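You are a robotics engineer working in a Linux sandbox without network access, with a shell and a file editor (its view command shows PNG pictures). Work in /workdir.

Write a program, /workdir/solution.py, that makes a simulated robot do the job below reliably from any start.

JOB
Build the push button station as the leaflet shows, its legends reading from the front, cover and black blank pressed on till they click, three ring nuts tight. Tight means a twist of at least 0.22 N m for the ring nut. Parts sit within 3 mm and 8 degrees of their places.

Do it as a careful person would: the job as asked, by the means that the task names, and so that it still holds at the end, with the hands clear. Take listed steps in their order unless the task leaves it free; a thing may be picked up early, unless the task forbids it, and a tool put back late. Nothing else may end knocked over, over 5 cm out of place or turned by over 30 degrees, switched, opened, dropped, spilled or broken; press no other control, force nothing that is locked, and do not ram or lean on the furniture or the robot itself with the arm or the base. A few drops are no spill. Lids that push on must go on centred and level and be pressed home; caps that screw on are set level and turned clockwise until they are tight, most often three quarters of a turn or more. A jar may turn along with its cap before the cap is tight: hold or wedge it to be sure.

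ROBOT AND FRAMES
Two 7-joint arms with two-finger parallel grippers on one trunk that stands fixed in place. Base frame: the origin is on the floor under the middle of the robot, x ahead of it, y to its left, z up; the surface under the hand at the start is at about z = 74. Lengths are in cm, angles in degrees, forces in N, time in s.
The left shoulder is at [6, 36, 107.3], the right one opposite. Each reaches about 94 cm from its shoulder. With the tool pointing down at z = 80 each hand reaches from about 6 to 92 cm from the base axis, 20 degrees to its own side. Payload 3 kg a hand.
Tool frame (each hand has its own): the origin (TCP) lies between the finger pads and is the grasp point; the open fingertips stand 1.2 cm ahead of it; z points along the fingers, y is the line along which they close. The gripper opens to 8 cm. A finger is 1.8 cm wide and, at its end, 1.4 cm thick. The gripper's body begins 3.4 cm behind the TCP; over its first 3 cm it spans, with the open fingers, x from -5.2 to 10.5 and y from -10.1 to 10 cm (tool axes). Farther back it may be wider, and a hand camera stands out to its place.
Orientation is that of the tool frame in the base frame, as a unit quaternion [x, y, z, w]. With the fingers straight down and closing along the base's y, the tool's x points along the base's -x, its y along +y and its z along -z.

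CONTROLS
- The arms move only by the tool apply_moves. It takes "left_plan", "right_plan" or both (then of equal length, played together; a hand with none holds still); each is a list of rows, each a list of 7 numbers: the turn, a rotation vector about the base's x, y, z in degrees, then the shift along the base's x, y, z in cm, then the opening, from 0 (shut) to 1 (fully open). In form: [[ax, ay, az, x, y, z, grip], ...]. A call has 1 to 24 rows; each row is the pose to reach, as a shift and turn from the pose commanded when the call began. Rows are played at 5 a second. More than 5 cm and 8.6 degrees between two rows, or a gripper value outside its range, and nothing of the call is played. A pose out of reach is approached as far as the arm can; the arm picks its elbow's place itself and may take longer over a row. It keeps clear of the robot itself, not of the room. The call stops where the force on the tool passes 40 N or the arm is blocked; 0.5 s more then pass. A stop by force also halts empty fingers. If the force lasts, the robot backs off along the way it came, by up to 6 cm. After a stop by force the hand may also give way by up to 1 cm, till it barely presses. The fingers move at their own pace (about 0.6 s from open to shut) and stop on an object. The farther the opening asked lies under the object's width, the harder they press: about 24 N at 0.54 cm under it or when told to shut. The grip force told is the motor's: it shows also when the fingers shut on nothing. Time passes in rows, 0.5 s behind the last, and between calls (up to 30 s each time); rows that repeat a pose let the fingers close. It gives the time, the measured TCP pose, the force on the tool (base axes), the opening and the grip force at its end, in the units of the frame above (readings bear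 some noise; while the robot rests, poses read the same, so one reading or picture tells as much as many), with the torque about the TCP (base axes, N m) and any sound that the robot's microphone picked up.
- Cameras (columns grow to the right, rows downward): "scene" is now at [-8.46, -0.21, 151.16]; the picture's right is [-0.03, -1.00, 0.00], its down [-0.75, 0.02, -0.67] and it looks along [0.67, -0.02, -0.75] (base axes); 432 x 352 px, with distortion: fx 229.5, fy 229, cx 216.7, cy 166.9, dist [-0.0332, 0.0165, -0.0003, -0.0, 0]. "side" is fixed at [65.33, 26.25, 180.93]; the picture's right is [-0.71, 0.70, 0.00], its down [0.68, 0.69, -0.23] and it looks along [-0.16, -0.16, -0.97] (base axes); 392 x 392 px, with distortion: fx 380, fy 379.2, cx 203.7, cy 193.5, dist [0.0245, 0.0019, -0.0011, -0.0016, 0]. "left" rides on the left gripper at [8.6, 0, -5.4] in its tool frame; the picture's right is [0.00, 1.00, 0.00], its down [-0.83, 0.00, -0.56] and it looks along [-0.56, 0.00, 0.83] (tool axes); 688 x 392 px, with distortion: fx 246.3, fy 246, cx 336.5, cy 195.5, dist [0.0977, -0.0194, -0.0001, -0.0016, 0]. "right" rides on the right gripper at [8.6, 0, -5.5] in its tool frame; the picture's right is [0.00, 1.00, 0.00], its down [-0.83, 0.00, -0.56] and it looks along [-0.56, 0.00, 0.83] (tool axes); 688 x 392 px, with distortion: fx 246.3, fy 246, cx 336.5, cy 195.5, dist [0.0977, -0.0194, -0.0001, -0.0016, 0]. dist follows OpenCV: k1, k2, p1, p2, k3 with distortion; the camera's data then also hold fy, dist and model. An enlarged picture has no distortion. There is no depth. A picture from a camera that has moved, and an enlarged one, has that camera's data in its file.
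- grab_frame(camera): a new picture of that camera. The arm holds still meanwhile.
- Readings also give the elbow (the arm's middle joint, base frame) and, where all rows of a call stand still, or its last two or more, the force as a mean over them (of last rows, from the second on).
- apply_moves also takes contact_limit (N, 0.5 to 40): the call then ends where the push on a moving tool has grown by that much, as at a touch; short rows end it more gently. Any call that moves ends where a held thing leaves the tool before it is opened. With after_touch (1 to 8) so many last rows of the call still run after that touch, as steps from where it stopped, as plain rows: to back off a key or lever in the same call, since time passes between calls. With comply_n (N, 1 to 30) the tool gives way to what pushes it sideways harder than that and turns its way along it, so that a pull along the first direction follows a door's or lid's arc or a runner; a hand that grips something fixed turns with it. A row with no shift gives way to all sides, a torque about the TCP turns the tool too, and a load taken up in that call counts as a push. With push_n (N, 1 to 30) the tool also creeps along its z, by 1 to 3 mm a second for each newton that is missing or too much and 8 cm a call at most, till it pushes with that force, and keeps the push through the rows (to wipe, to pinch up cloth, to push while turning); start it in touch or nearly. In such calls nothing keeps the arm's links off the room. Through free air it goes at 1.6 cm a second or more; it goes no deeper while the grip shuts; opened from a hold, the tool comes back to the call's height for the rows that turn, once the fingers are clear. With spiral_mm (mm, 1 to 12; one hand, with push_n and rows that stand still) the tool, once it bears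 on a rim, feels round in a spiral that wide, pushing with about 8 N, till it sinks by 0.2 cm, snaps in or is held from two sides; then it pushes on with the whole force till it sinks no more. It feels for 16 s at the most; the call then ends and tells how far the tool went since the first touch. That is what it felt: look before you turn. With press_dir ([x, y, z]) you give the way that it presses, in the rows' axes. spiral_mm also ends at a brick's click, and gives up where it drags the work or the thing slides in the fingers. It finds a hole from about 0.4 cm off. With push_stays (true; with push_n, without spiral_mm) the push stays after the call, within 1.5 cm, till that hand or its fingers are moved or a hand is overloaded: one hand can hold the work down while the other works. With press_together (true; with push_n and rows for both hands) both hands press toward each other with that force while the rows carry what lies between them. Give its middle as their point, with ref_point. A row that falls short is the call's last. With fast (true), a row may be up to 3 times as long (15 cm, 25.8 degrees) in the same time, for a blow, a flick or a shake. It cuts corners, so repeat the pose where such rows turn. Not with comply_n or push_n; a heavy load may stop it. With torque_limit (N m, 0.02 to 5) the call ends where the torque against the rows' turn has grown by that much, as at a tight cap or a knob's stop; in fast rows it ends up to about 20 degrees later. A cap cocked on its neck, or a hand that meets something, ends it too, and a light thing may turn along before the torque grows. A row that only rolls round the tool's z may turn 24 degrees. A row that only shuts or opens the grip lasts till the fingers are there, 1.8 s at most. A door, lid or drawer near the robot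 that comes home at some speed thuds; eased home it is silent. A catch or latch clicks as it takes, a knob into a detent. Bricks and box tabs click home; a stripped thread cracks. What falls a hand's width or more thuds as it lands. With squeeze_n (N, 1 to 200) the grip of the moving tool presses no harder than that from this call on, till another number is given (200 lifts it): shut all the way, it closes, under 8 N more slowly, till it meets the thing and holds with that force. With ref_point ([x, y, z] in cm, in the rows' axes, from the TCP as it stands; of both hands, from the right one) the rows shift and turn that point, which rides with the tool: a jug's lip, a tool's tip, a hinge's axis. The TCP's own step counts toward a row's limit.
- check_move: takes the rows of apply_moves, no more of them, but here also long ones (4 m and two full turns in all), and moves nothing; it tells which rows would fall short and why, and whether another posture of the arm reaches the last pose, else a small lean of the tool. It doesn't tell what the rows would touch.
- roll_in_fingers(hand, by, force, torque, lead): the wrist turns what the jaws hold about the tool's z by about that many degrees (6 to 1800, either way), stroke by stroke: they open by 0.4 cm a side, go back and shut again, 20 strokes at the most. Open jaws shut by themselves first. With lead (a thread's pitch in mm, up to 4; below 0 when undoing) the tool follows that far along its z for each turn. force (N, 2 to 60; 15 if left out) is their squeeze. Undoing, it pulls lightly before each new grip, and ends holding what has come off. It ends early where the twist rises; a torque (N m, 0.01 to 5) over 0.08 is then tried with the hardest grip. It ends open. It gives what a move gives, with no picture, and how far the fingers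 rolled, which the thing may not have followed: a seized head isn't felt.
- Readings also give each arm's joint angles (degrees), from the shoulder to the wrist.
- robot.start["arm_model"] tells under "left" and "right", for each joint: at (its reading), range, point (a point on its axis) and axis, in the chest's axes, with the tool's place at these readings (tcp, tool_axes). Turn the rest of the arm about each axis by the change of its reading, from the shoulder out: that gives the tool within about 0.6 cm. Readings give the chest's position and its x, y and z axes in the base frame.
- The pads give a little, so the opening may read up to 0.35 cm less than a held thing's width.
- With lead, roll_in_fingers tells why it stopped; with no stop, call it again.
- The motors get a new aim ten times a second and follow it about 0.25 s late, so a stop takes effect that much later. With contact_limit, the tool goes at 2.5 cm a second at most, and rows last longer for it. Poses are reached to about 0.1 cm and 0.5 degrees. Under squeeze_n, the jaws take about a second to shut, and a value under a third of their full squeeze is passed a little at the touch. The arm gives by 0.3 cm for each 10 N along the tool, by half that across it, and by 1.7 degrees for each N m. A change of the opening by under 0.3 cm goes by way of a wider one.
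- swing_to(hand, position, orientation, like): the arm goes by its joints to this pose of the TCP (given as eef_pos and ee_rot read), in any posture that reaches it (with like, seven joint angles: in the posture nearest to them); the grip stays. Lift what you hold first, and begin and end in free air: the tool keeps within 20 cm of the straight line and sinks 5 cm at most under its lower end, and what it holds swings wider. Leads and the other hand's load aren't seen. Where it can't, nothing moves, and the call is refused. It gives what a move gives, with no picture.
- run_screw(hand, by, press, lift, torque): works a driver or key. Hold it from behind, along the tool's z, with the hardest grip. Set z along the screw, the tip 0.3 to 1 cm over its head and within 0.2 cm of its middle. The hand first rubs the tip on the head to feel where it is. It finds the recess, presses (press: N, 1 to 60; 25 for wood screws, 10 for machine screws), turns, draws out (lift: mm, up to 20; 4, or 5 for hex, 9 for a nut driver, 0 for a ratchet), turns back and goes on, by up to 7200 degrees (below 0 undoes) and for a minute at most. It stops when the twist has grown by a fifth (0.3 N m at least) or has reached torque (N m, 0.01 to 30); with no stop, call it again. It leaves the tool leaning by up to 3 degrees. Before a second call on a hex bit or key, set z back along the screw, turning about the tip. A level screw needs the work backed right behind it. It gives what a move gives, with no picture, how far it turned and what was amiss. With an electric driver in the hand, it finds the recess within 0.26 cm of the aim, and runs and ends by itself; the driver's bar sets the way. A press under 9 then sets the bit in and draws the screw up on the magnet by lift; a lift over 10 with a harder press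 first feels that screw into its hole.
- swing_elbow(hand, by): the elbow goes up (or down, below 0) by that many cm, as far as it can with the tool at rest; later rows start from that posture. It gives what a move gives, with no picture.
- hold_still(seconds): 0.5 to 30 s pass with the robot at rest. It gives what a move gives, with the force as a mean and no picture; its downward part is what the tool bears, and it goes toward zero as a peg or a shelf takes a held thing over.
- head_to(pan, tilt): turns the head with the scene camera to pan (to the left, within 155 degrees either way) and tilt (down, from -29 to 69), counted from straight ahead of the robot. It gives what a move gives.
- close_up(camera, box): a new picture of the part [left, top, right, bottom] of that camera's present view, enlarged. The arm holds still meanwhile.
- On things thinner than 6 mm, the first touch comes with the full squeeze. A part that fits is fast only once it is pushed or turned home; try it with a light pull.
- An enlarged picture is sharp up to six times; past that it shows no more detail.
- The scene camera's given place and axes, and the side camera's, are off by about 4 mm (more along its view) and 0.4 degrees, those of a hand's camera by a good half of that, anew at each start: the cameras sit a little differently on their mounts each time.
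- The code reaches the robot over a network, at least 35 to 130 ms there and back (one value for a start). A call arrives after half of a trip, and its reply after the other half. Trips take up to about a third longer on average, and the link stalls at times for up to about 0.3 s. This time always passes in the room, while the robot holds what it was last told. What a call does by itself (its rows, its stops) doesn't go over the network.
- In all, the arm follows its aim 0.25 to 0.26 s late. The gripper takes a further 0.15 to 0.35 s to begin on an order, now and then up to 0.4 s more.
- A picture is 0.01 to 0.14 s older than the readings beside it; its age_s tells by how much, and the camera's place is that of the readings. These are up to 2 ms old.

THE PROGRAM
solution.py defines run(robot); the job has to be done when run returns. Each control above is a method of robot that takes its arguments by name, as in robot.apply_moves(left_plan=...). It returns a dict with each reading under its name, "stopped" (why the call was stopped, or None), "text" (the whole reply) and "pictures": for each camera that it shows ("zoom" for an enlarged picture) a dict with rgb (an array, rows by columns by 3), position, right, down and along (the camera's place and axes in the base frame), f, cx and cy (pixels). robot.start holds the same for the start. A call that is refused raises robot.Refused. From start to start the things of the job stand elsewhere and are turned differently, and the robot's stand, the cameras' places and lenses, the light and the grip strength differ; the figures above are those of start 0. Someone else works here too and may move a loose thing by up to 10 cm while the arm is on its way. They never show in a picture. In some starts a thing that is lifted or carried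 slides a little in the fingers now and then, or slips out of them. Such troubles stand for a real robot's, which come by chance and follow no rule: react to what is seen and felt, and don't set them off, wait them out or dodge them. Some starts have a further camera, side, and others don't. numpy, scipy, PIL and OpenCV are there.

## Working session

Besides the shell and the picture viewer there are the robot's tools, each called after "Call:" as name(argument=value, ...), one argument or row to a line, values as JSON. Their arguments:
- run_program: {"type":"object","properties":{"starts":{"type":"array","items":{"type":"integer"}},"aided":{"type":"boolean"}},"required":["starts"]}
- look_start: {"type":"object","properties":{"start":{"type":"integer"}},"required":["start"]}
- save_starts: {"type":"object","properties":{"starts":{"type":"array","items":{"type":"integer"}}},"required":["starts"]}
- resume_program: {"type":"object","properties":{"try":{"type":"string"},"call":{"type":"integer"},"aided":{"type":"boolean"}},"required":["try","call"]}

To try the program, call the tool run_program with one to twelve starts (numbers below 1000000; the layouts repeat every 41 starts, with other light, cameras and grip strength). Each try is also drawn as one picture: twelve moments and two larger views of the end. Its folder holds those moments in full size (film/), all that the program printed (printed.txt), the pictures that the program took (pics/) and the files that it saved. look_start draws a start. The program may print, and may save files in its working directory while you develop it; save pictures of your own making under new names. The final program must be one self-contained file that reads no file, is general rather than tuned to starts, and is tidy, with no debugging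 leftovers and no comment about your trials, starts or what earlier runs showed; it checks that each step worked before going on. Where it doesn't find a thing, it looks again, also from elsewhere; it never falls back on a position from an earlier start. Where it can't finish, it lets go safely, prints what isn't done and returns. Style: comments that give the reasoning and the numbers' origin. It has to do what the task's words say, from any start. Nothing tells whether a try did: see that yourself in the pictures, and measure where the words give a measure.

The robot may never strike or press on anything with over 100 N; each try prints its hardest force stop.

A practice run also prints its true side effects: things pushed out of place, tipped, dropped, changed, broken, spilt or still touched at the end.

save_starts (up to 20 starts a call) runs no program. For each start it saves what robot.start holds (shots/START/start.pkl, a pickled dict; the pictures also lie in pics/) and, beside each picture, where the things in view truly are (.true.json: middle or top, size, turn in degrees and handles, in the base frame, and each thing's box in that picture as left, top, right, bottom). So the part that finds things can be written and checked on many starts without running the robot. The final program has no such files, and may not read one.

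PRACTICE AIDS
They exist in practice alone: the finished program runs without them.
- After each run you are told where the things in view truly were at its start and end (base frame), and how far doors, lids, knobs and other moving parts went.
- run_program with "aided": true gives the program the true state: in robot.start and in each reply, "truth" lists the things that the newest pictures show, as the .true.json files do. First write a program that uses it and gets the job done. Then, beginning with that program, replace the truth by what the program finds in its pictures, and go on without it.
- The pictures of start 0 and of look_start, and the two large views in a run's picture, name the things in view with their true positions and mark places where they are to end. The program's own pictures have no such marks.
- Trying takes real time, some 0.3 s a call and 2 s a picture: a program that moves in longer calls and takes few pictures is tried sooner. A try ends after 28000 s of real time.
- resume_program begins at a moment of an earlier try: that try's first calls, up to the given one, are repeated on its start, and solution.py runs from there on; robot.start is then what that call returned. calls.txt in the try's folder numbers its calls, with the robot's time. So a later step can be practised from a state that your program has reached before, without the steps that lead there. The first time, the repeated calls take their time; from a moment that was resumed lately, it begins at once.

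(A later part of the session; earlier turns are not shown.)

View /workdir/tmp/m.png

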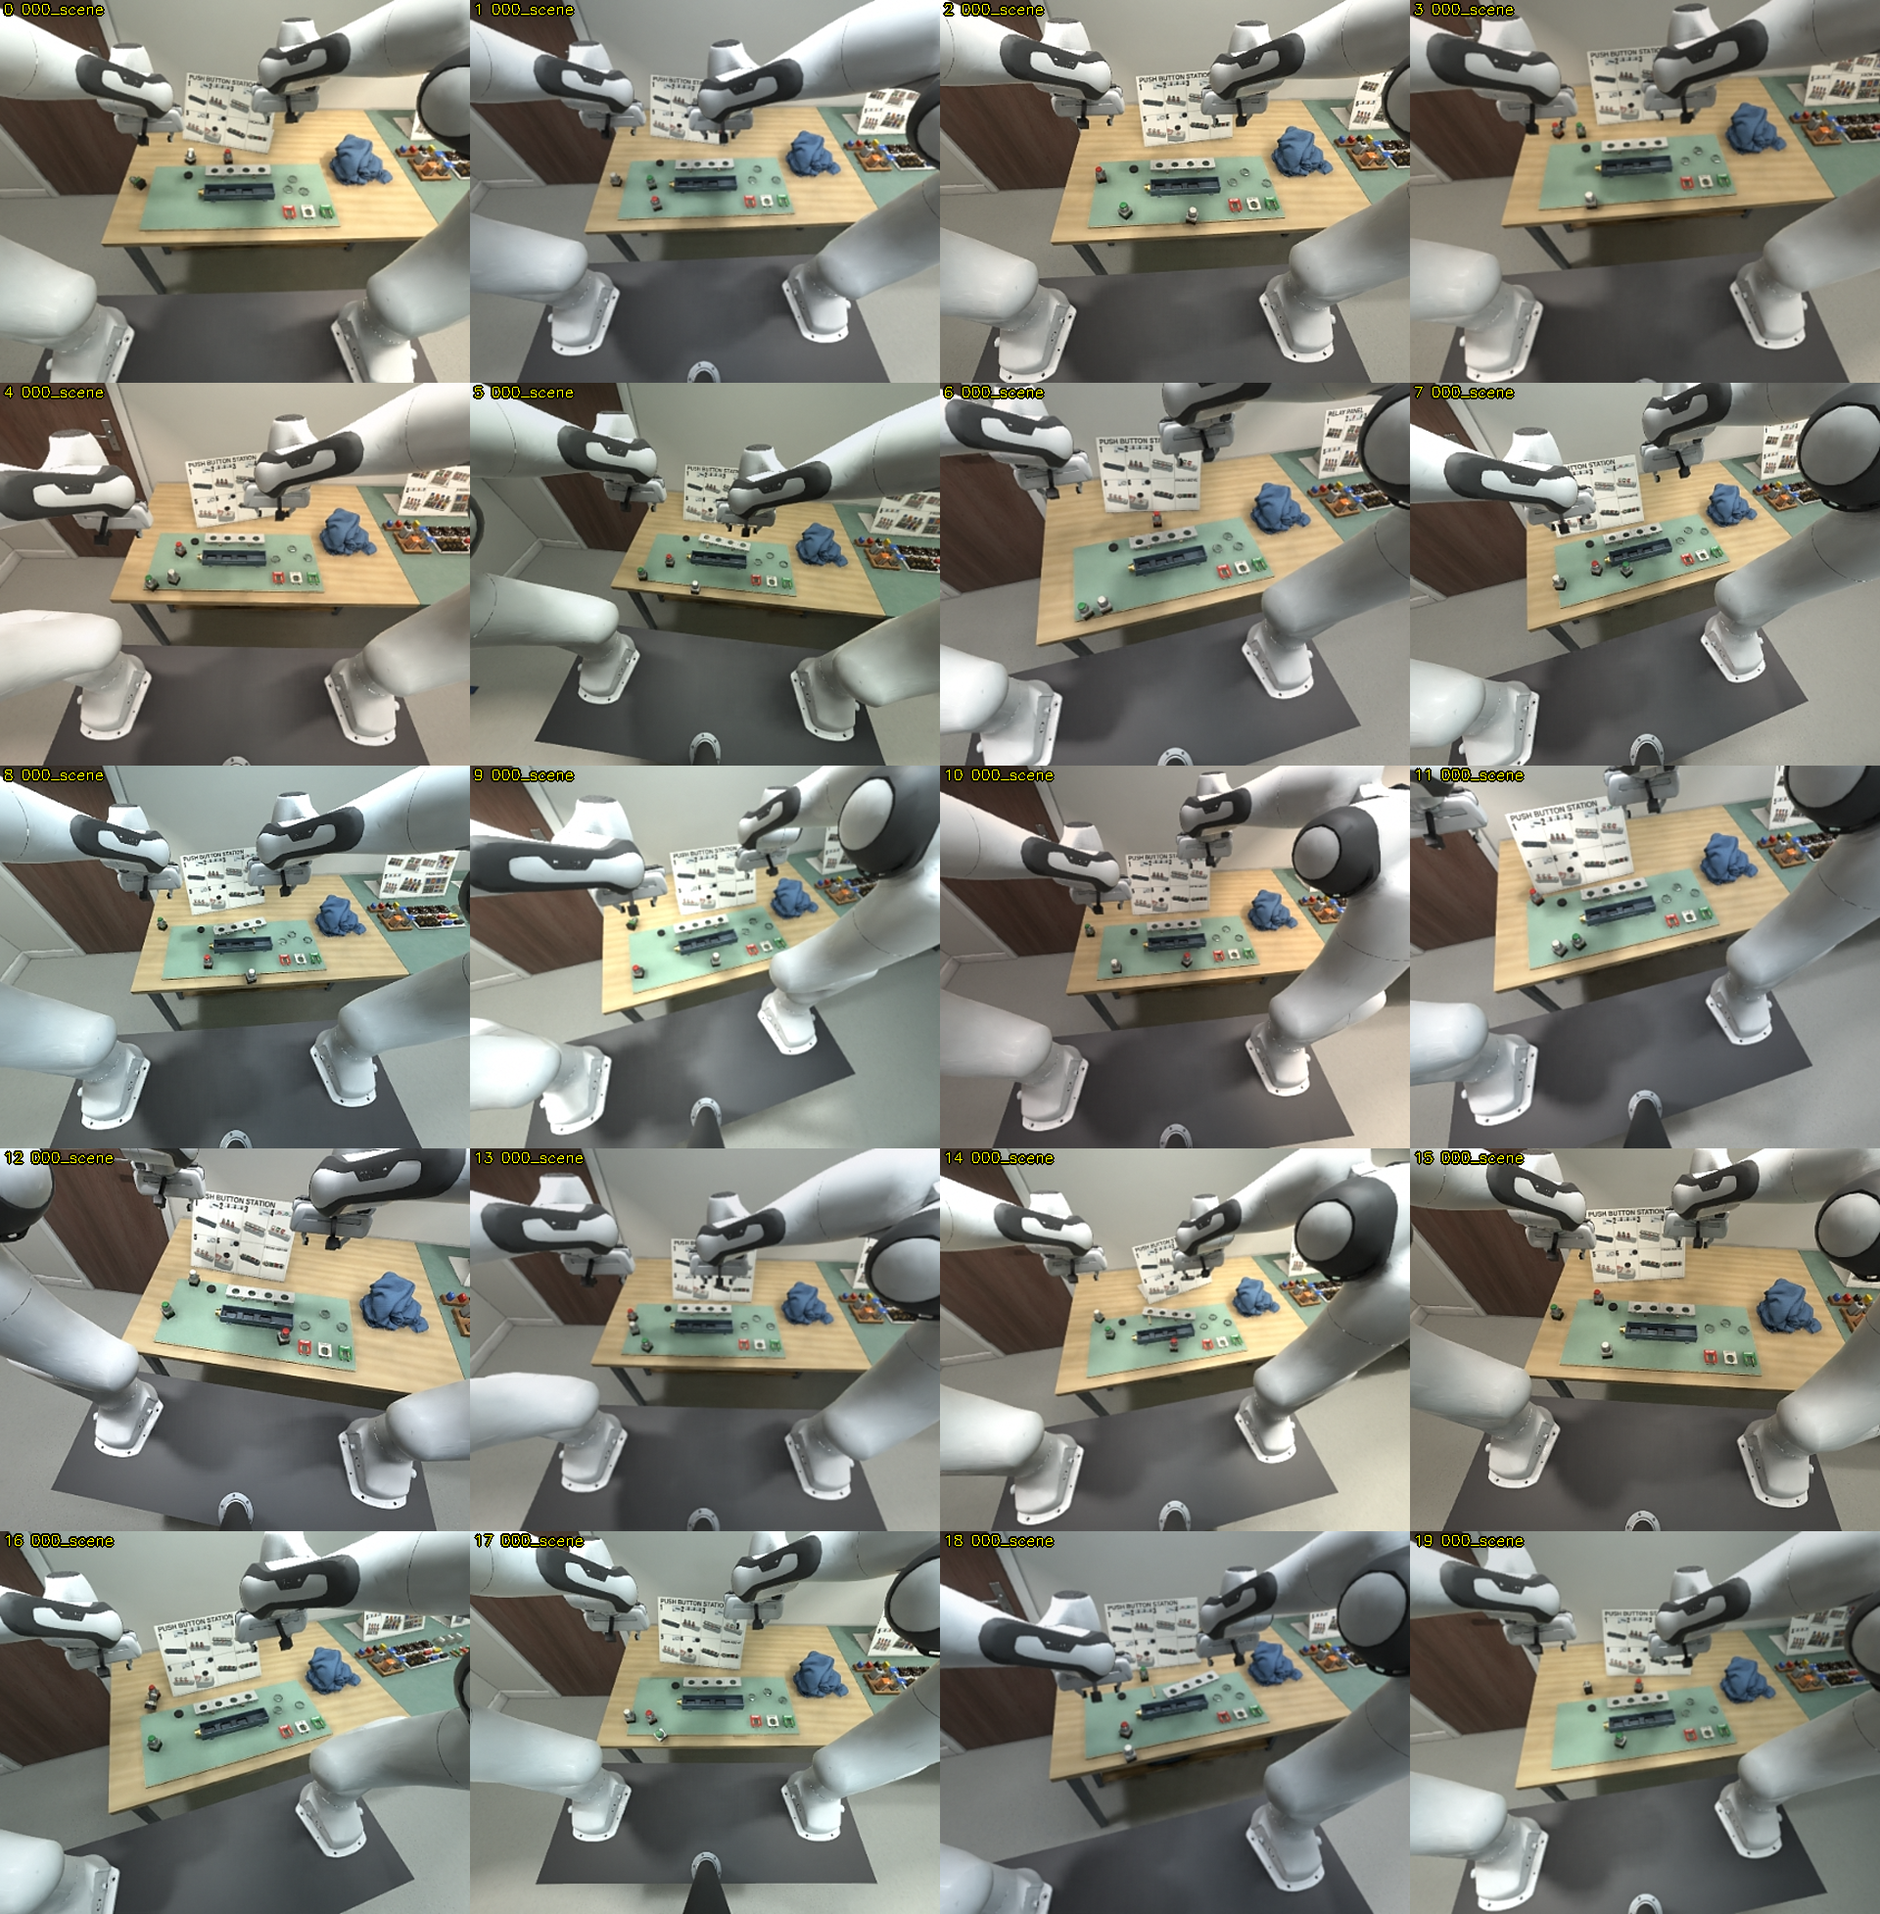

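```bash
cd /workdir; cat > tr.py <<'EOF'
import json,glob,pickle
def truth(s):
    T={}
    for f in sorted(glob.glob(f'/workdir/shots/{s}/pics/*.true.json')):
        for t in json.load(open(f))['things']:
            T[(t['name'],tuple(t['centre']) if 'centre' in t else None)]=t
    return list(T.values())
EOF
python3 - <<'EOF'
from tr import *
import numpy as np
for s in range(20):
    T=truth(s)
    d=pickle.load(open(f'shots/{s}/start.pkl','rb'))
    b=[t for t in T if t['name']=='station box'][0]
    def f(n):
        return ' '.join(f"({t['centre'][0]:.0f},{t['centre'][1]:.0f},{t['centre'][2]:.1f} y{t['yaw']:.0f} t{t['tilt']})" for t in T if n in t['name'])
    print(s,'box',f('station box'),'cov',f('cover'),'leaf',f('leaflet'),'blank',f('blank'))
    print('     W',f('white button'),'G',f('green button'),'R',f('red button'))
    print('     nuts',f('nut'),' pl',f('plate'))
    print('     ',d['left_eef_pos'],d['left_ee_rot'],d['right_eef_pos'],d['right_ee_rot'],d['chest position'],[(k,v['rgb'].shape[:2],v['f']) for k,v in d['pictures'].items()], d['pictures']['scene']['position'])
EOF
```

```text
0 box (53,-2,76.8 y-90 t0) cov (65,-3,76.5 y-90 t0) leaf (92,1,87.3 y-107 t0) blank (63,18,75.7 y47 t0)
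     W (73,17,77.8 y-37 t16) G (60,38,75.9 y148 t88) R (73,1,77.4 y103 t0)
     nuts (55,-22,75.4 y-90 t0) (60,-25,75.4 y-172 t0) (54,-28,75.4 y-166 t0)  pl (44,-28,75.9 y-90 t0) (44,-35,75.9 y-90 t0) (44,-21,75.9 y-90 t0)
      [56.35, 24.05, 100.6] [0.0, 1.0, 0.0, 0.0] [60.4, -16.88, 104.58] [0.0, 1.0, 0.0, 0.0] [0.01, -0.0, 107.29] [('scene', (352, 432), 229.5), ('right', (392, 688), 246.3), ('left', (392, 688), 246.3), ('side', (392, 392), 380.0)] [ -8.46  -0.21 151.16]
1 box (48,-2,76.8 y-90 t0) cov (60,-3,76.5 y-90 t0) leaf  blank (62,18,75.7 y-52 t0)
     W (52,36,77.4 y-93 t0) G (49,20,78.3 y-69 t0) R (38,17,78.3 y-69 t0)
     nuts (50,-24,75.4 y81 t0) (57,-28,75.4 y158 t0) (50,-35,75.4 y-90 t0)  pl (39,-28,75.9 y-90 t0) (39,-35,75.9 y-90 t0) (39,-21,75.9 y-90 t0)
      [52.18, 26.97, 102.52] [0.0, 1.0, 0.0, 0.0] [47.9, -7.72, 103.51] [-0.001, 1.0, 0.0, 0.0] [0.01, -0.01, 107.29] [('scene', (352, 432), 199.6), ('right', (392, 688), 246.3), ('left', (392, 688), 246.3), ('side', (392, 392), 534.3)] [ -8.52  -0.31 150.25]
2 box (48,-7,76.8 y-90 t0) cov (60,-8,76.5 y-90 t0) leaf (85,-11,87.3 y-84 t0) blank (59,12,75.7 y-7 t0)
     W (34,-9,78.3 y158 t0) G (38,14,78.3 y52 t0) R (55,25,78.3 y-167 t0)
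     nuts (50,-28,75.4 y-90 t0) (55,-34,75.4 y-90 t0) (49,-41,75.4 y-166 t0)  pl (39,-33,75.9 y-90 t0) (39,-40,75.9 y-90 t0) (39,-26,75.9 y-90 t0)
      [54.25, 20.94, 103.8] [0.0, 1.0, 0.0, 0.0] [54.44, -22.43, 102.54] [0.0, 1.0, 0.0, 0.0] [-0.01, -0.01, 107.29] [('scene', (352, 432), 222.7), ('right', (392, 688), 246.3), ('left', (392, 688), 246.3), ('side', (392, 392), 337.4)] [ -8.79  -0.49 150.7 ]
3 box (53,-2,76.8 y-90 t0) cov (65,-3,76.5 y-90 t0) leaf  blank (65,17,75.7 y-90 t0)
     W (38,14,78.3 y2 t0) G (75,20,77.4 y3 t0) R (76,30,77.4 y145 t0)
     nuts (55,-22,75.4 y-90 t0) (60,-29,75.4 y-90 t0) (55,-35,75.4 y-90 t0)  pl (44,-28,75.9 y-90 t0) (44,-35,75.9 y-90 t0) (44,-21,75.9 y-90 t0)
      [49.8, 22.91, 102.15] [0.0, 1.0, 0.0, 0.0] [49.9, -15.51, 102.49] [0.0, 1.0, 0.0, 0.0] [-0.0, -0.01, 107.3] [('scene', (352, 432), 229.5), ('right', (392, 688), 246.3), ('left', (392, 688), 246.3), ('side', (392, 392), 534.3)] [ -9.03  -0.71 150.41]
4 box (53,3,76.8 y-90 t0) cov (65,2,76.5 y-90 t0) leaf (88,3,87.3 y-75 t0) blank (63,20,75.7 y-4 t0)
     W (42,26,78.3 y163 t0) G (39,34,78.3 y-31 t0) R (56,25,78.3 y151 t0)
     nuts (54,-16,75.4 y14 t0) (60,-24,75.4 y-90 t0) (55,-30,75.4 y-90 t0)  pl (44,-23,75.9 y-90 t0) (44,-30,75.9 y-90 t0) (44,-16,75.9 y-90 t0)
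      [39.61, 34.69, 103.46] [0.0, 1.0, 0.0, 0.0] [50.74, -11.12, 102.69] [0.0, 1.0, 0.0, 0.0] [-0.02, 0.01, 107.3] [('scene', (352, 432), 208.9), ('right', (392, 688), 246.3), ('left', (392, 688), 246.3), ('side', (392, 392), 534.3)] [-8.7700e+00  1.5000e-01  1.5072e+02]
5 box (53,3,76.8 y-90 t0) cov (65,-0,76.5 y80 t0) leaf  blank (66,20,75.7 y-136 t0)
     W (36,11,77.4 y-94 t0) G (39,36,78.3 y-164 t0) R (48,25,78.3 y-90 t0)
     nuts (55,-18,75.4 y-90 t0) (60,-24,75.4 y-90 t0) (55,-30,75.4 y-90 t0)  pl (44,-23,75.9 y-90 t0) (44,-30,75.9 y-90 t0) (44,-16,75.9 y-90 t0)
      [48.35, 31.5, 107.54] [0.0, 1.0, 0.0, 0.0] [48.15, -6.03, 101.37] [-0.001, 1.0, 0.0, 0.0] [0.0, -0.01, 107.31] [('scene', (352, 432), 180.5), ('right', (392, 688), 246.3), ('left', (392, 688), 246.3), ('side', (392, 392), 385.7)] [ -8.85   0.93 150.68]
6 box (43,-12,76.8 y-90 t0) cov (55,-13,76.5 y-90 t0) leaf (82,-14,87.3 y-102 t0) blank (55,7,75.7 y-90 t0)
     W (30,12,78.3 y-76 t0) G (30,18,78.3 y120 t0) R (65,-12,77.4 y-97 t0)
     nuts (45,-32,75.4 y-90 t0) (50,-39,75.4 y-90 t0) (44,-41,75.4 y-85 t0)  pl (34,-38,75.9 y-90 t0) (34,-45,75.9 y-90 t0) (34,-31,75.9 y-90 t0)
      [58.26, 16.65, 102.08] [0.0, 1.0, 0.0, 0.0] [52.94, -23.62, 109.87] [-0.001, 1.0, 0.0, 0.0] [-0.01, 0.01, 107.31] [('scene', (352, 432), 224.2), ('right', (392, 688), 246.3), ('left', (392, 688), 246.3), ('side', (392, 392), 442.8)] [ -9.33  -1.76 150.26]
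7 box (48,-17,76.8 y-90 t0) cov (60,-18,76.5 y-90 t0) leaf (78,-6,87.3 y-92 t0) blank (60,2,75.7 y-90 t0)
     W (42,16,78.3 y-107 t0) G (40,-10,78.3 y-155 t0) R (44,2,78.3 y57 t0)
     nuts (50,-38,75.4 y-90 t0) (55,-44,75.4 y-90 t0) (52,-51,75.4 y-69 t0)  pl (39,-43,75.9 y-90 t0) (39,-50,75.9 y-90 t0) (39,-36,75.9 y-90 t0)
      [48.12, 6.25, 100.22] [0.0, 1.0, 0.0, 0.0] [52.32, -30.48, 107.82] [0.0, 1.0, 0.0, 0.0] [0.01, 0.02, 107.31] [('scene', (352, 432), 202.6), ('right', (392, 688), 246.3), ('left', (392, 688), 246.3), ('side', (392, 392), 534.3)] [ -9.37  -2.3  150.4 ]
8 box (53,-7,76.8 y-90 t0) cov (66,-8,76.5 y-78 t0) leaf  blank (65,12,75.7 y-90 t0)
     W (36,-10,77.4 y12 t0) G (69,32,77.4 y66 t0) R (44,8,78.3 y-96 t0)
     nuts (55,-28,75.4 y-90 t0) (59,-33,75.4 y77 t0) (55,-40,75.4 y-90 t0)  pl (44,-33,75.9 y-90 t0) (44,-40,75.9 y-90 t0) (44,-26,75.9 y-90 t0)
      [54.8, 23.94, 104.8] [0.0, 1.0, 0.0, 0.0] [50.52, -18.33, 107.55] [0.0, 1.0, 0.0, 0.0] [0.01, -0.0, 107.3] [('scene', (352, 432), 189.5), ('right', (392, 688), 246.3), ('left', (392, 688), 246.3), ('side', (392, 392), 492.6)] [ -8.7   -0.54 150.83]
9 box (43,-17,76.8 y-90 t0) cov (55,-18,76.5 y-90 t0) leaf (74,-31,87.3 y-93 t0) blank (55,2,75.7 y-90 t0)
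     W (32,-18,78.3 y85 t0) G (65,15,75.9 y-123 t88) R (36,14,78.3 y166 t0)
     nuts (45,-38,75.4 y-90 t0) (50,-44,75.4 y-90 t0) (45,-50,75.4 y-90 t0)  pl (34,-43,75.9 y-90 t0) (34,-50,75.9 y-90 t0) (34,-36,75.9 y-90 t0)
      [40.66, 5.68, 107.07] [0.0, 1.0, 0.0, 0.0] [52.5, -41.56, 101.94] [0.0, 1.0, 0.0, 0.0] [-0.01, -0.01, 107.3] [('scene', (352, 432), 182.9), ('right', (392, 688), 246.3), ('left', (392, 688), 246.3), ('side', (392, 392), 534.3)] [ -9.36  -2.06 150.32]
10 box (53,-7,76.8 y-90 t0) cov (65,-8,76.5 y-90 t0) leaf (86,-8,87.3 y-91 t0) blank (63,12,75.7 y26 t0)
     W (42,19,78.3 y-180 t0) G (65,34,77.4 y92 t0) R (42,-11,78.3 y-138 t0)
     nuts (55,-28,75.4 y-90 t0) (60,-34,75.4 y-90 t0) (54,-38,75.4 y145 t0)  pl (44,-33,75.9 y-90 t0) (44,-40,75.9 y-90 t0) (44,-26,75.9 y-90 t0)
      [52.41, 17.88, 101.24] [0.0, 1.0, 0.0, 0.0] [64.73, -19.45, 108.43] [0.0, 1.0, 0.0, 0.0] [0.02, -0.01, 107.3] [('scene', (352, 432), 191.1), ('right', (392, 688), 246.3), ('left', (392, 688), 246.3), ('side', (392, 392), 427.3)] [ -8.78  -0.86 150.75]
11 box (48,-7,76.8 y-90 t0) cov (60,-8,76.5 y-90 t0) leaf (77,3,87.3 y-87 t0) blank (59,14,75.7 y140 t0)
     W (37,16,78.3 y-47 t0) G (38,9,78.3 y125 t0) R (62,23,78.3 y36 t0)
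     nuts (50,-28,75.4 y-90 t0) (55,-34,75.4 y-90 t0) (50,-40,75.4 y-90 t0)  pl (39,-33,75.9 y-90 t0) (39,-40,75.9 y-90 t0) (39,-26,75.9 y-90 t0)
      [58.66, 32.2, 107.92] [0.0, 1.0, 0.0, 0.0] [57.72, -19.96, 108.47] [0.0, 1.0, 0.0, 0.0] [-0.01, 0.01, 107.32] [('scene', (352, 432), 218.3), ('right', (392, 688), 246.3), ('left', (392, 688), 246.3), ('side', (392, 392), 368.7)] [ -9.97  -1.79 149.6 ]
12 box (43,3,76.8 y-90 t0) cov (55,2,76.5 y-90 t0) leaf (76,13,87.3 y-95 t0) blank (55,22,75.7 y-90 t0)
     W (58,30,78.3 y-97 t0) G (40,36,78.3 y140 t0) R (36,-8,78.3 y21 t0)
     nuts (43,-16,75.4 y-30 t0) (50,-24,75.4 y-90 t0) (45,-30,75.4 y-90 t0)  pl (34,-23,75.9 y-90 t0) (34,-30,75.9 y-90 t0) (34,-16,75.9 y-90 t0)
      [59.12, 31.68, 108.09] [0.0, 1.0, 0.0, 0.0] [51.33, -13.66, 106.08] [0.0, 1.0, 0.0, 0.0] [-0.01, 0.01, 107.28] [('scene', (352, 432), 221.3), ('right', (392, 688), 246.3), ('left', (392, 688), 246.3), ('side', (392, 392), 410.9)] [ -9.54   1.15 149.89]
13 box (53,3,76.8 y-90 t0) cov (65,2,76.5 y-90 t0) leaf (83,-2,87.3 y-92 t0) blank (65,21,75.7 y-143 t0)
     W (50,34,78.3 y20 t0) G (41,26,78.3 y64 t0) R (58,37,78.3 y162 t0)
     nuts (55,-18,75.4 y-90 t0) (60,-24,75.4 y-90 t0) (55,-30,75.4 y-90 t0)  pl (44,-23,75.9 y-90 t0) (44,-30,75.9 y-90 t0) (44,-16,75.9 y-90 t0)
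      [44.63, 32.67, 109.23] [0.0, 1.0, 0.0, 0.0] [53.06, -3.51, 103.07] [0.0, 1.0, 0.0, 0.0] [-0.01, 0.01, 107.3] [('scene', (352, 432), 189.0), ('right', (392, 688), 246.3), ('left', (392, 688), 246.3), ('side', (392, 392), 395.3)] [-8.7400e+00  1.4000e-01  1.5075e+02]
14 box (48,-7,76.8 y-90 t0) cov (61,-12,76.5 y-109 t0) leaf (87,-20,87.3 y-73 t0) blank (60,12,75.7 y-90 t0)
     W (64,23,78.3 y53 t0) G (52,18,78.3 y78 t0) R (40,-10,78.3 y77 t0)
     nuts (50,-28,75.4 y-90 t0) (55,-34,75.4 y-90 t0) (50,-40,75.4 y-90 t0)  pl (39,-33,75.9 y-90 t0) (39,-40,75.9 y-90 t0) (39,-26,75.9 y-90 t0)
      [58.74, 20.93, 104.53] [0.0, 1.0, 0.0, 0.0] [57.31, -23.63, 101.46] [0.0, 1.0, 0.0, 0.0] [0.01, 0.01, 107.32] [('scene', (352, 432), 181.4), ('right', (392, 688), 246.3), ('left', (392, 688), 246.3), ('side', (392, 392), 533.6)] [ -8.86  -1.49 150.78]
15 box (43,-2,76.8 y-90 t0) cov (55,-3,76.5 y-90 t0) leaf (83,9,87.3 y-81 t0) blank (55,17,75.7 y-90 t0)
     W (33,16,78.3 y102 t0) G (50,39,77.4 y168 t0) R (58,23,78.3 y91 t0)
     nuts (47,-22,75.4 y-175 t0) (50,-29,75.4 y-90 t0) (47,-35,75.4 y-26 t0)  pl (34,-28,75.9 y-90 t0) (34,-35,75.9 y-90 t0) (34,-21,75.9 y-90 t0)
      [53.12, 28.84, 102.54] [0.0, 1.0, 0.0, 0.0] [62.35, -11.71, 102.21] [0.0, 1.0, 0.0, 0.0] [-0.02, -0.02, 107.29] [('scene', (352, 432), 221.0), ('right', (392, 688), 246.3), ('left', (392, 688), 246.3), ('side', (392, 392), 386.7)] [ -8.95   0.37 150.32]
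16 box (43,-17,76.8 y-90 t0) cov (55,-18,76.5 y-90 t0) leaf (76,-18,87.3 y-89 t0) blank (55,2,75.7 y-90 t0)
     W (64,12,77.3 y56 t56) G (43,13,78.3 y-122 t0) R (69,10,77.4 y-37 t0)
     nuts (45,-38,75.4 y-90 t0) (51,-40,75.4 y27 t0) (45,-47,75.4 y-41 t0)  pl (34,-43,75.9 y-90 t0) (34,-50,75.9 y-90 t0) (34,-36,75.9 y-90 t0)
      [57.91, 17.48, 101.66] [0.0, 1.0, 0.0, 0.0] [44.4, -29.41, 109.5] [0.0, 1.0, 0.0, 0.0] [-0.02, 0.0, 107.3] [('scene', (352, 432), 216.2), ('right', (392, 688), 246.3), ('left', (392, 688), 246.3), ('side', (392, 392), 534.3)] [ -9.15  -2.29 150.66]
17 box (43,-2,76.8 y-90 t0) cov (55,-3,76.5 y-90 t0) leaf (78,2,87.3 y-99 t0) blank (53,14,75.7 y163 t0)
     W (35,32,78.3 y10 t0) G (26,18,78.0 y129 t19) R (35,23,78.3 y34 t0)
     nuts (47,-21,75.4 y-6 t0) (50,-29,75.4 y-90 t0) (45,-35,75.4 y-90 t0)  pl (34,-28,75.9 y-90 t0) (34,-35,75.9 y-90 t0) (34,-21,75.9 y-90 t0)
      [53.02, 29.3, 103.47] [0.0, 1.0, 0.0, 0.0] [58.39, -16.28, 104.09] [0.0, 1.0, 0.0, 0.0] [0.01, -0.01, 107.3] [('scene', (352, 432), 186.9), ('right', (392, 688), 246.3), ('left', (392, 688), 246.3), ('side', (392, 392), 412.5)] [-9.3500e+00 -8.0000e-02  1.4999e+02]
18 box (58,-17,76.8 y-90 t0) cov (70,-29,76.2 y-73 t6) leaf  blank (70,2,75.7 y-90 t0)
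     W (40,2,77.4 y13 t0) G (81,-9,77.4 y0 t0) R (50,2,78.3 y57 t0)
     nuts (60,-38,75.4 y-90 t0) (65,-44,75.4 y-90 t0) (59,-47,75.4 y-136 t0)  pl (49,-43,75.9 y-90 t0) (49,-50,75.9 y-90 t0) (49,-36,75.9 y-90 t0)
      [48.05, 6.63, 100.35] [0.0, 1.0, 0.0, 0.0] [53.19, -33.95, 100.43] [0.0, 1.0, 0.0, 0.0] [0.0, -0.01, 107.31] [('scene', (352, 432), 230.5), ('right', (392, 688), 246.3), ('left', (392, 688), 246.3), ('side', (392, 392), 507.5)] [ -8.76  -1.99 151.08]
19 box (43,-7,76.8 y-90 t0) cov (55,-8,76.5 y-90 t0) leaf (81,-17,87.3 y-98 t0) blank (54,12,75.7 y-137 t0)
     W (67,14,75.9 y-171 t88) G (35,2,78.3 y61 t0) R (63,-9,77.4 y-114 t0)
     nuts (45,-28,75.4 y-90 t0) (51,-31,75.4 y-139 t0) (45,-40,75.4 y-90 t0)  pl (34,-33,75.9 y-90 t0) (34,-40,75.9 y-90 t0) (34,-26,75.9 y-90 t0)
      [55.58, 20.63, 106.26] [0.0, 1.0, 0.0, 0.0] [48.65, -21.27, 101.58] [0.0, 1.0, 0.0, 0.0] [-0.0, 0.02, 107.29] [('scene', (352, 432), 203.8), ('right', (392, 688), 246.3), ('left', (392, 688), 246.3), ('side', (392, 392), 534.3)] [ -8.95  -1.23 150.6 ]
```

```bash
cd /workdir; python3 - <<'EOF'
import pickle,numpy as np
from scipy.spatial.transform import Rotation as Rot
np.set_printoptions(precision=4,suppress=True)
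for s in range(8):
    d=pickle.load(open(f'shots/{s}/start.pkl','rb'))
    for h in ('left','right'):
        R=Rot.from_quat(d[h+'_ee_rot']).as_matrix(); p=np.array(d[h+'_eef_pos']); c=d['pictures'][h]
        print(s,h,R.T@(c['position']-p),R.T@c['right'],R.T@c['along'],c['f'],c['cx'],c['cy'],c['dist'])
EOF
cat > solution.py <<'EOF'
import numpy as np, pickle, time
from scipy.spatial.transform import Rotation as Rot
DOWN=Rot.from_quat([0,1,0,0])
class B:
    def __init__(s,robot):
        s.r=robot; s.last=robot.start; s.grip={'left':1.0,'right':1.0}; s.log=[]
    def pose(s,h): return np.array(s.last[h+'_eef_pos']),Rot.from_quat(s.last[h+'_ee_rot'])
    def go(s,h,p,R,grip=None,**k):
        if grip is not None: s.grip[h]=grip
        p0,R0=s.pose(h); d=np.array(p)-p0; rv=(R*R0.inv()).as_rotvec(degrees=True)
        n=int(max(1,np.ceil(np.linalg.norm(d)/4.5),np.ceil(np.linalg.norm(rv)/8)))
        rows=[[*(rv*i/n),*(d*i/n),s.grip[h]] for i in range(1,n+1)]
        t=time.time()
        s.last=s.r.apply_moves(**{h+'_plan':[[float(x) for x in r] for r in rows]},**k)
        print('go',h,np.round(p,2),s.last[h+'_eef_pos'],s.last[h+'_ee_rot'],s.last['stopped'],list(s.last['pictures']),round(time.time()-t,2))
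    def zoom(s,cam,c,P,half,tag):
        d=np.array(P)-c['position']; z=d@c['along']; u=c['cx']+c['f']*(d@c['right'])/z; v=c['cy']+c['f']*(d@c['down'])/z
        H,W=c['rgb'].shape[:2]; w=c['f']*half/z; hh=w*H/W
        if cam!='scene': w,hh=w*W/H,w
        t=time.time()
        r=s.r.close_up(camera=cam,box=[float(max(0,u-w)),float(max(0,v-hh)),float(min(W,u+w)),float(min(H,v+hh))])
        print(tag,r['text'],r['pictures']['zoom']['rgb'].shape,round(time.time()-t,2), [k for k in r if k not in ('text','pictures')][:4])
        s.log.append((tag,r['pictures']['zoom'],{k:v for k,v in s.last.items() if k!='pictures'}))
def run(robot):
    b=B(robot)
    T={t['name']:t for t in robot.start['truth']}
    b.go('left',[45,45,105],DOWN); print(b.last['text'])
    b.go('right',[45,-50,105],DOWN)
    r=robot.grab_frame(camera='scene'); c=r['pictures']['scene']; print(r['text'])
    T.update({t['name']:t for t in r['truth']})
    L=np.array(T['leaflet']['centre'])
    b.zoom('scene',c,L,26,'leaf')
    pickle.dump(b.log,open('log.pkl','wb'))
EOF
```

```text
0 left [ 8.53  0.06 -5.66] [0.0006 1.     0.0004] [-0.563   0.0001  0.8264] 246.3 336.5 195.5 [ 0.0977 -0.0194 -0.0001 -0.0016  0.    ]
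0 right [ 8.58 -0.05 -5.45] [0.0006 1.     0.0002] [-0.5628  0.0002  0.8266] 246.3 336.5 195.5 [ 0.0977 -0.0194 -0.0001 -0.0016  0.    ]
1 left [ 8.59  0.07 -5.63] [0.0012 1.     0.0002] [-0.5613  0.0006  0.8276] 246.3 336.5 195.5 [ 0.0977 -0.0194 -0.0001 -0.0016  0.    ]
1 right [ 8.5701 -0.0329 -5.46  ] [-0.0008  1.      0.0001] [-0.5612 -0.0005  0.8276] 246.3 336.5 195.5 [ 0.0977 -0.0194 -0.0001 -0.0016  0.    ]
2 left [ 8.54  0.04 -5.65] [-0.0003  1.      0.0015] [-0.5623 -0.0014  0.8269] 246.3 336.5 195.5 [ 0.0977 -0.0194 -0.0001 -0.0016  0.    ]
2 right [ 8.57 -0.05 -5.43] [-0.0005  1.      0.0015] [-0.5624 -0.0014  0.8269] 246.3 336.5 195.5 [ 0.0977 -0.0194 -0.0001 -0.0016  0.    ]
3 left [ 8.57 -0.08 -5.66] [-0.0001  1.     -0.0008] [-0.562   0.0005  0.8271] 246.3 336.5 195.5 [ 0.0977 -0.0194 -0.0001 -0.0016  0.    ]
3 right [ 8.55  0.05 -5.44] [ 0.0002  1.     -0.0008] [-0.5618  0.0008  0.8272] 246.3 336.5 195.5 [ 0.0977 -0.0194 -0.0001 -0.0016  0.    ]
4 left [ 8.61  0.04 -5.64] [-0.0007  1.      0.    ] [-0.5624 -0.0004  0.8269] 246.3 336.5 195.5 [ 0.0977 -0.0194 -0.0001 -0.0016  0.    ]
4 right [ 8.53 -0.07 -5.47] [-0.0004  1.      0.    ] [-0.5623 -0.0003  0.8269] 246.3 336.5 195.5 [ 0.0977 -0.0194 -0.0001 -0.0016  0.    ]
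5 left [ 8.63  0.02 -5.68] [ 0.0001  1.     -0.0001] [-0.5621  0.0001  0.8271] 246.3 336.5 195.5 [ 0.0977 -0.0194 -0.0001 -0.0016  0.    ]
5 right [ 8.5301 -0.0429 -5.45  ] [-0.0016  1.      0.    ] [-0.5621 -0.0008  0.8271] 246.3 336.5 195.5 [ 0.0977 -0.0194 -0.0001 -0.0016  0.    ]
6 left [ 8.59 -0.09 -5.64] [ 0.0013  1.     -0.0015] [-0.5613  0.0019  0.8276] 246.3 336.5 195.5 [ 0.0977 -0.0194 -0.0001 -0.0016  0.    ]
6 right [ 8.54    0.0271 -5.46  ] [-0.0006  1.     -0.0016] [-0.5613  0.001   0.8276] 246.3 336.5 195.5 [ 0.0977 -0.0194 -0.0001 -0.0016  0.    ]
7 left [ 8.51  0.01 -5.67] [ 0.0014  1.     -0.002 ] [-0.5622  0.0024  0.8269] 246.3 336.5 195.5 [ 0.0977 -0.0194 -0.0001 -0.0016  0.    ]
7 right [ 8.6   0.   -5.44] [ 0.0015  1.     -0.0021] [-0.5622  0.0026  0.827 ] 246.3 336.5 195.5 [ 0.0977 -0.0194 -0.0001 -0.0016  0.    ]
```

Call:
run_program(
  starts=[1,2,3],
  aided=true,
)

```text
start 1: the program crashed; ended at 5 s after 3 calls; force stops 0; side effects: none; picture: runs/003_start1/film.png
truly, at the start (base frame, cm): white button operator middle [51.5, 36.5, 77.4], turned -93.0 degrees; white legend plate middle [39.0, -28.0, 75.9], turned -90.0 degrees; green button operator middle [48.7, 20.3, 78.3], turned -69.0 degrees; green legend plate middle [39.0, -35.0, 75.9], turned -90.0 degrees; red button operator middle [38.0, 17.2, 78.3], turned -69.0 degrees; red legend plate middle [39.0, -21.0, 75.9], turned -90.0 degrees; station cover middle [59.8, -3.0, 76.5], turned -90.0 degrees; ring nut middle [50.4, -24.1, 75.4], turned 81.0 degrees; ring nut middle [56.8, -27.6, 75.4], turned 158.0 degrees; ring nut middle [50.0, -34.9, 75.4], turned -90.0 degrees; black hole blank middle [61.9, 18.1, 75.7], turned -52.0 degrees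; station box middle [48.0, -2.0, 76.8], turned -90.0 degrees; green kit board middle [49.0, -3.0, 75.0], turned -90.0 degrees
truly, at the end (base frame, cm): white button operator middle [51.5, 36.5, 77.4], turned -93.0 degrees; white legend plate middle [39.0, -28.0, 75.9], turned -90.0 degrees; green button operator middle [48.7, 20.3, 78.3], turned -69.0 degrees; green legend plate middle [39.0, -35.0, 75.9], turned -90.0 degrees; red button operator middle [38.0, 17.2, 78.3], turned -69.0 degrees; red legend plate middle [39.0, -21.0, 75.9], turned -90.0 degrees; station cover middle [59.8, -3.0, 76.5], turned -90.0 degrees; ring nut middle [50.4, -24.1, 75.4], turned 81.0 degrees; ring nut middle [56.8, -27.6, 75.4], turned 158.0 degrees; ring nut middle [50.0, -34.9, 75.4], turned -90.0 degrees; black hole blank middle [61.9, 18.1, 75.7], turned -52.0 degrees; blue work shirt middle [61.7, -52.7, 78.4]; orange relay middle [56.9, -82.2, 77.7], turned -90.0 degrees
go left [ 45  45 105] [44.78, 44.89, 104.76] [0.0, 1.0, -0.002, 0.001] None [] 1.22
t: 1.6
left_eef_pos: [44.78, 44.89, 104.76]
left_ee_rot: [0.0, 1.0, -0.002, 0.001]
left_wrist_force: [1.2, -1.1, 0.0]
left_ft_torque: [0.03, -0.01, 0.02]
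left_gripper_width: 7.99
left_finger_force: 0.0
left_joint angles: [-4.2, -25.0, -8.5, 147.7, -4.0, 57.1, -9.7]
left_elbow: [0.07, 36.71, 139.39]
right_eef_pos: [47.9, -7.73, 103.51]
right_ee_rot: [-0.001, 1.0, 0.0, 0.0]
right_wrist_force: [0.1, 0.4, 0.4]
right_ft_torque: [0.02, -0.01, 0.01]
right_gripper_width: 7.97
right_finger_force: 0.1
right_joint angles: [29.0, -4.8, 5.0, 129.8, 0.5, 55.0, 33.6]
right_elbow: [10.67, -32.78, 139.22]
left joints allow a turn about the tool's z of: [240.0, -180.0]
chest position: [0.02, -0.03, 107.29]
chest axes: [[1.0, 0.0001, -0.0001], [-0.0001, 1.0, 0.0002], [0.0001, -0.0002, 1.0]]
head pan, tilt: [-2.2, 52.1]
go right [ 45 -50 105] [45.12, -49.92, 105.04] [-0.001, 1.0, 0.0, 0.0] None [] 2.04
taken
Traceback (most recent call last):
  File "solution.py", line 31, in run
    L=np.array(T['leaflet']['centre'])
               ~^^^^^^^^^^^
KeyError: 'leaflet'

start 2: the program ran to its end; ended at 4 s after 4 calls; force stops 0; side effects: none; picture: runs/003_start2/film.png
truly, at the start (base frame, cm): white button operator middle [34.0, -9.3, 78.3], turned 158.0 degrees; white legend plate middle [39.0, -33.0, 75.9], turned -90.0 degrees; green button operator middle [37.5, 14.3, 78.3], turned 52.0 degrees; green legend plate middle [39.0, -40.0, 75.9], turned -90.0 degrees; red button operator middle [54.6, 25.1, 78.3], turned -167.0 degrees; red legend plate middle [39.0, -26.0, 75.9], turned -90.0 degrees; station cover middle [59.8, -8.0, 76.5], turned -90.0 degrees; ring nut middle [50.0, -27.5, 75.4], turned -90.0 degrees; ring nut middle [55.0, -33.7, 75.4], turned -90.0 degrees; ring nut middle [48.7, -41.1, 75.4], turned -166.0 degrees; black hole blank middle [58.7, 12.4, 75.7], turned -7.0 degrees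; station box middle [48.0, -7.0, 76.8], turned -90.0 degrees; green kit board middle [49.0, -8.0, 75.0], turned -90.0 degrees; leaflet middle [85.4, -11.4, 87.3], turned -84.0 degrees; blue work shirt middle [61.7, -57.7, 78.4]
truly, at the end (base frame, cm): white button operator middle [34.0, -9.3, 78.3], turned 158.0 degrees; white legend plate middle [39.0, -33.0, 75.9], turned -90.0 degrees; green button operator middle [37.5, 14.3, 78.3], turned 52.0 degrees; green legend plate middle [39.0, -40.0, 75.9], turned -90.0 degrees; red button operator middle [54.6, 25.1, 78.3], turned -167.0 degrees; red legend plate middle [39.0, -26.0, 75.9], turned -90.0 degrees; station cover middle [59.8, -8.0, 76.5], turned -90.0 degrees; ring nut middle [50.0, -27.5, 75.4], turned -90.0 degrees; ring nut middle [55.0, -33.7, 75.4], turned -90.0 degrees; ring nut middle [48.7, -41.1, 75.4], turned -166.0 degrees; black hole blank middle [58.7, 12.4, 75.7], turned -7.0 degrees; blue work shirt middle [61.7, -57.7, 78.4]
go left [ 45  45 105] [45.01, 45.19, 105.02] [-0.001, 1.0, -0.001, 0.0] None [] 1.5
t: 1.9
left_eef_pos: [45.01, 45.19, 105.02]
left_ee_rot: [-0.001, 1.0, -0.001, 0.0]
left_wrist_force: [-0.1, -0.5, -0.9]
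left_ft_torque: [0.02, -0.02, 0.01]
left_gripper_width: 8.02
left_finger_force: 0.1
left_joint angles: [-1.0, -24.9, -11.7, 146.9, -5.7, 57.6, -8.6]
left_elbow: [-0.12, 37.63, 139.44]
right_eef_pos: [54.44, -22.41, 102.55]
right_ee_rot: [-0.001, 1.0, 0.0, 0.0]
right_wrist_force: [0.0, -1.2, -0.4]
right_ft_torque: [0.0, -0.03, 0.02]
right_gripper_width: 7.98
right_finger_force: 0.0
right_joint angles: [10.5, -4.6, 5.1, 131.0, 0.5, 53.5, 15.2]
right_elbow: [11.29, -34.43, 139.58]
left joints allow a turn about the tool's z of: [240.0, -180.0]
chest position: [-0.02, 0.0, 107.29]
chest axes: [[1.0, 0.0002, 0.0], [-0.0002, 1.0, -0.0001], [0.0, 0.0001, 1.0]]
head pan, tilt: [-3.6, 51.6]
go right [ 45 -50 105] [45.16, -50.12, 104.84] [-0.001, 1.0, 0.002, 0.001] None [] 1.4
taken
leaf 3.96 times; it has an f, cx and cy of its own (349, 432, 3) 0.7 ['stopped', '3.96 times; it has an f, cx and cy of its own', 'truth']

start 3: the program crashed; ended at 4 s after 3 calls; force stops 0; side effects: none; picture: runs/003_start3/film.png
truly, at the start (base frame, cm): white button operator middle [38.1, 13.8, 78.3], turned 2.0 degrees; white legend plate middle [44.0, -28.0, 75.9], turned -90.0 degrees; green button operator middle [74.8, 19.6, 77.4], turned 3.0 degrees; green legend plate middle [44.0, -35.0, 75.9], turned -90.0 degrees; red button operator middle [75.8, 29.8, 77.4], turned 145.0 degrees; red legend plate middle [44.0, -21.0, 75.9], turned -90.0 degrees; station cover middle [64.8, -3.0, 76.5], turned -90.0 degrees; ring nut middle [55.0, -22.5, 75.4], turned -90.0 degrees; ring nut middle [60.0, -28.7, 75.4], turned -90.0 degrees; ring nut middle [55.0, -34.9, 75.4], turned -90.0 degrees; black hole blank middle [65.0, 17.0, 75.7], turned -90.0 degrees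; station box middle [53.0, -2.0, 76.8], turned -90.0 degrees; green kit board middle [54.0, -3.0, 75.0], turned -90.0 degrees
truly, at the end (base frame, cm): white button operator middle [38.1, 13.8, 78.3], turned 2.0 degrees; white legend plate middle [44.0, -28.0, 75.9], turned -90.0 degrees; green button operator middle [74.8, 19.6, 77.4], turned 3.0 degrees; green legend plate middle [44.0, -35.0, 75.9], turned -90.0 degrees; red button operator middle [75.8, 29.8, 77.4], turned 145.0 degrees; red legend plate middle [44.0, -21.0, 75.9], turned -90.0 degrees; station cover middle [64.8, -3.0, 76.5], turned -90.0 degrees; ring nut middle [55.0, -22.5, 75.4], turned -90.0 degrees; ring nut middle [60.0, -28.7, 75.4], turned -90.0 degrees; ring nut middle [55.0, -34.9, 75.4], turned -90.0 degrees; black hole blank middle [65.0, 17.0, 75.7], turned -90.0 degrees; blue work shirt middle [66.7, -52.7, 78.4]
go left [ 45  45 105] [45.08, 44.93, 104.99] [0.0, 1.0, -0.002, 0.001] None [] 1.86
t: 1.8
left_eef_pos: [45.08, 44.93, 104.99]
left_ee_rot: [0.0, 1.0, -0.002, 0.001]
left_wrist_force: [-0.5, -0.6, -0.4]
left_ft_torque: [0.0, -0.05, 0.01]
left_gripper_width: 8.01
left_finger_force: 0.1
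left_joint angles: [-3.4, -24.6, -9.2, 147.0, -4.3, 57.4, -9.5]
left_elbow: [0.0, 36.64, 139.28]
right_eef_pos: [49.9, -15.53, 102.48]
right_ee_rot: [0.0, 1.0, 0.0, 0.0]
right_wrist_force: [0.0, -0.1, 0.4]
right_ft_torque: [-0.01, 0.01, -0.01]
right_gripper_width: 7.99
right_finger_force: 0.1
right_joint angles: [19.1, -7.6, 5.8, 134.6, 1.0, 53.0, 24.2]
right_elbow: [9.3, -33.87, 139.8]
left joints allow a turn about the tool's z of: [240.0, -180.0]
chest position: [-0.0, -0.02, 107.3]
chest axes: [[1.0, 0.0001, 0.0], [-0.0001, 1.0, 0.0001], [0.0, -0.0001, 1.0]]
head pan, tilt: [-5.5, 53.8]
go right [ 45 -50 105] [44.91, -50.0, 105.07] [-0.001, 1.0, 0.002, 0.0] None [] 1.97
taken
Traceback (most recent call last):
  File "solution.py", line 31, in run
    L=np.array(T['leaflet']['centre'])
               ~^^^^^^^^^^^
KeyError: 'leaflet'
```

```bash
cd /workdir; cat > explib.py <<'EOF'
import numpy as np, pickle, time
from scipy.spatial.transform import Rotation as Rot
DOWN=Rot.from_quat([0,1,0,0])
def Rz(a): return Rot.from_euler('z',a,degrees=True)
def Ry(a): return Rot.from_euler('y',a,degrees=True)
def Rx(a): return Rot.from_euler('x',a,degrees=True)
LOG=open('log.txt','w')
def log(*a): print(*a,file=LOG,flush=True)
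class B:
    def __init__(s,robot):
        s.r=robot; s.last=robot.start; s.grip={'left':1.0,'right':1.0}; s.log=[]
        s.T={t['name']:t for t in robot.start.get('truth',[])}
    def pose(s,h): return np.array(s.last[h+'_eef_pos']),Rot.from_quat(s.last[h+'_ee_rot'])
    def show(s,h,tag=''):
        l=s.last
        log(tag,h,'t',l['t'],l[h+'_eef_pos'],l[h+'_ee_rot'],'F',l[h+'_wrist_force'],'T',l[h+'_ft_torque'],'w',l[h+'_gripper_width'],l[h+'_finger_force'],'stop',l['stopped'],{k:v for k,v in l.items() if not k.startswith(('left','right','chest','head')) and k not in('t','stopped','text','pictures','truth')})
    def rows(s,h,rows,tag='rows',**k):
        s.last=s.r.apply_moves(**{h+'_plan':[[float(x) for x in r] for r in rows]},**k); s.show(h,tag)
    def go(s,h,p,R,grip=None,step=4.5,hold=0,**k):
        if grip is not None: s.grip[h]=grip
        p0,R0=s.pose(h); d=np.array(p)-p0; rv=(R*R0.inv()).as_rotvec(degrees=True)
        n=int(max(1,np.ceil(np.linalg.norm(d)/step),np.ceil(np.linalg.norm(rv)/8)))
        if n>24: 
            s.go(h,p0+d/2,Rot.from_rotvec(rv/2,degrees=True)*R0,step=step,**k); return s.go(h,p,R,step=step,**k)
        rows=[[*(rv*i/n),*(d*i/n),s.grip[h]] for i in range(1,n+1)]
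        rows+=[rows[-1]]*min(hold,24-n)
        s.rows(h,rows,'go %s'%np.round(p,2),**k)
    def setgrip(s,h,g,**k):
        s.grip[h]=g; s.rows(h,[[0,0,0,0,0,0,g]]*2,'grip',**k)
    def grab(s,cam,tag='grab'):
        r=s.r.grab_frame(camera=cam); c=r['pictures'][cam]
        s.log.append((tag,c,{k:v for k,v in s.last.items() if k!='pictures'},r.get('truth')))
        s.T.update({t['name']:t for t in r.get('truth',[])})
        return c
    def cam(s,h):
        p,R=s.pose(h)
        return dict(position=p+R.apply([8.57,0,-5.5]),right=R.apply([0,1,0]),down=R.apply([-.827,0,-.562]),along=R.apply([-.562,0,.827]),f=246.3,cx=336.5,cy=195.5,rgb=np.zeros((392,688,1)))
    def zoom(s,cam,P,half,tag,c=None):
        c=c or s.cam(cam)
        d=np.array(P)-c['position']; z=d@c['along']; u=c['cx']+c['f']*(d@c['right'])/z; v=c['cy']+c['f']*(d@c['down'])/z
        H,W=c['rgb'].shape[:2]; w=c['f']*half/z; hh=w*H/W
        if cam!='scene': w,hh=w*W/H,w
        r=s.r.close_up(camera=cam,box=[float(max(0,u-w)),float(max(0,v-hh)),float(min(W,u+w)),float(min(H,v+hh))])
        log(len(s.log),tag,r['text'],r['pictures']['zoom']['rgb'].shape)
        s.log.append((tag,r['pictures']['zoom'],{k:v for k,v in s.last.items() if k!='pictures'},r.get('truth')))
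        s.T.update({t['name']:t for t in r.get('truth',[])})
    def view(s,h,P,R,dist,half,tag):
        p=np.array(P)-R.apply([-.562,0,.827])*dist-R.apply([8.57,0,-5.5])
        s.go(h,p,R,hold=2); s.zoom(h,P,half,tag)
    def save(s): pickle.dump(s.log,open('log.pkl','wb'))
EOF
cat > exp1.py <<'EOF'
def run(robot):
    b=B(robot)
    b.go('left',[45,45,105],DOWN)
    b.go('right',[45,-50,105],DOWN)
    c=b.grab('scene')
    bx=np.array(b.T['station box']['centre'])
    b.zoom('scene',[84,bx[1],87],36,'leaf',c)
    b.save()
EOF
cat explib.py exp1.py > solution.py
```

```text
(no output)
```

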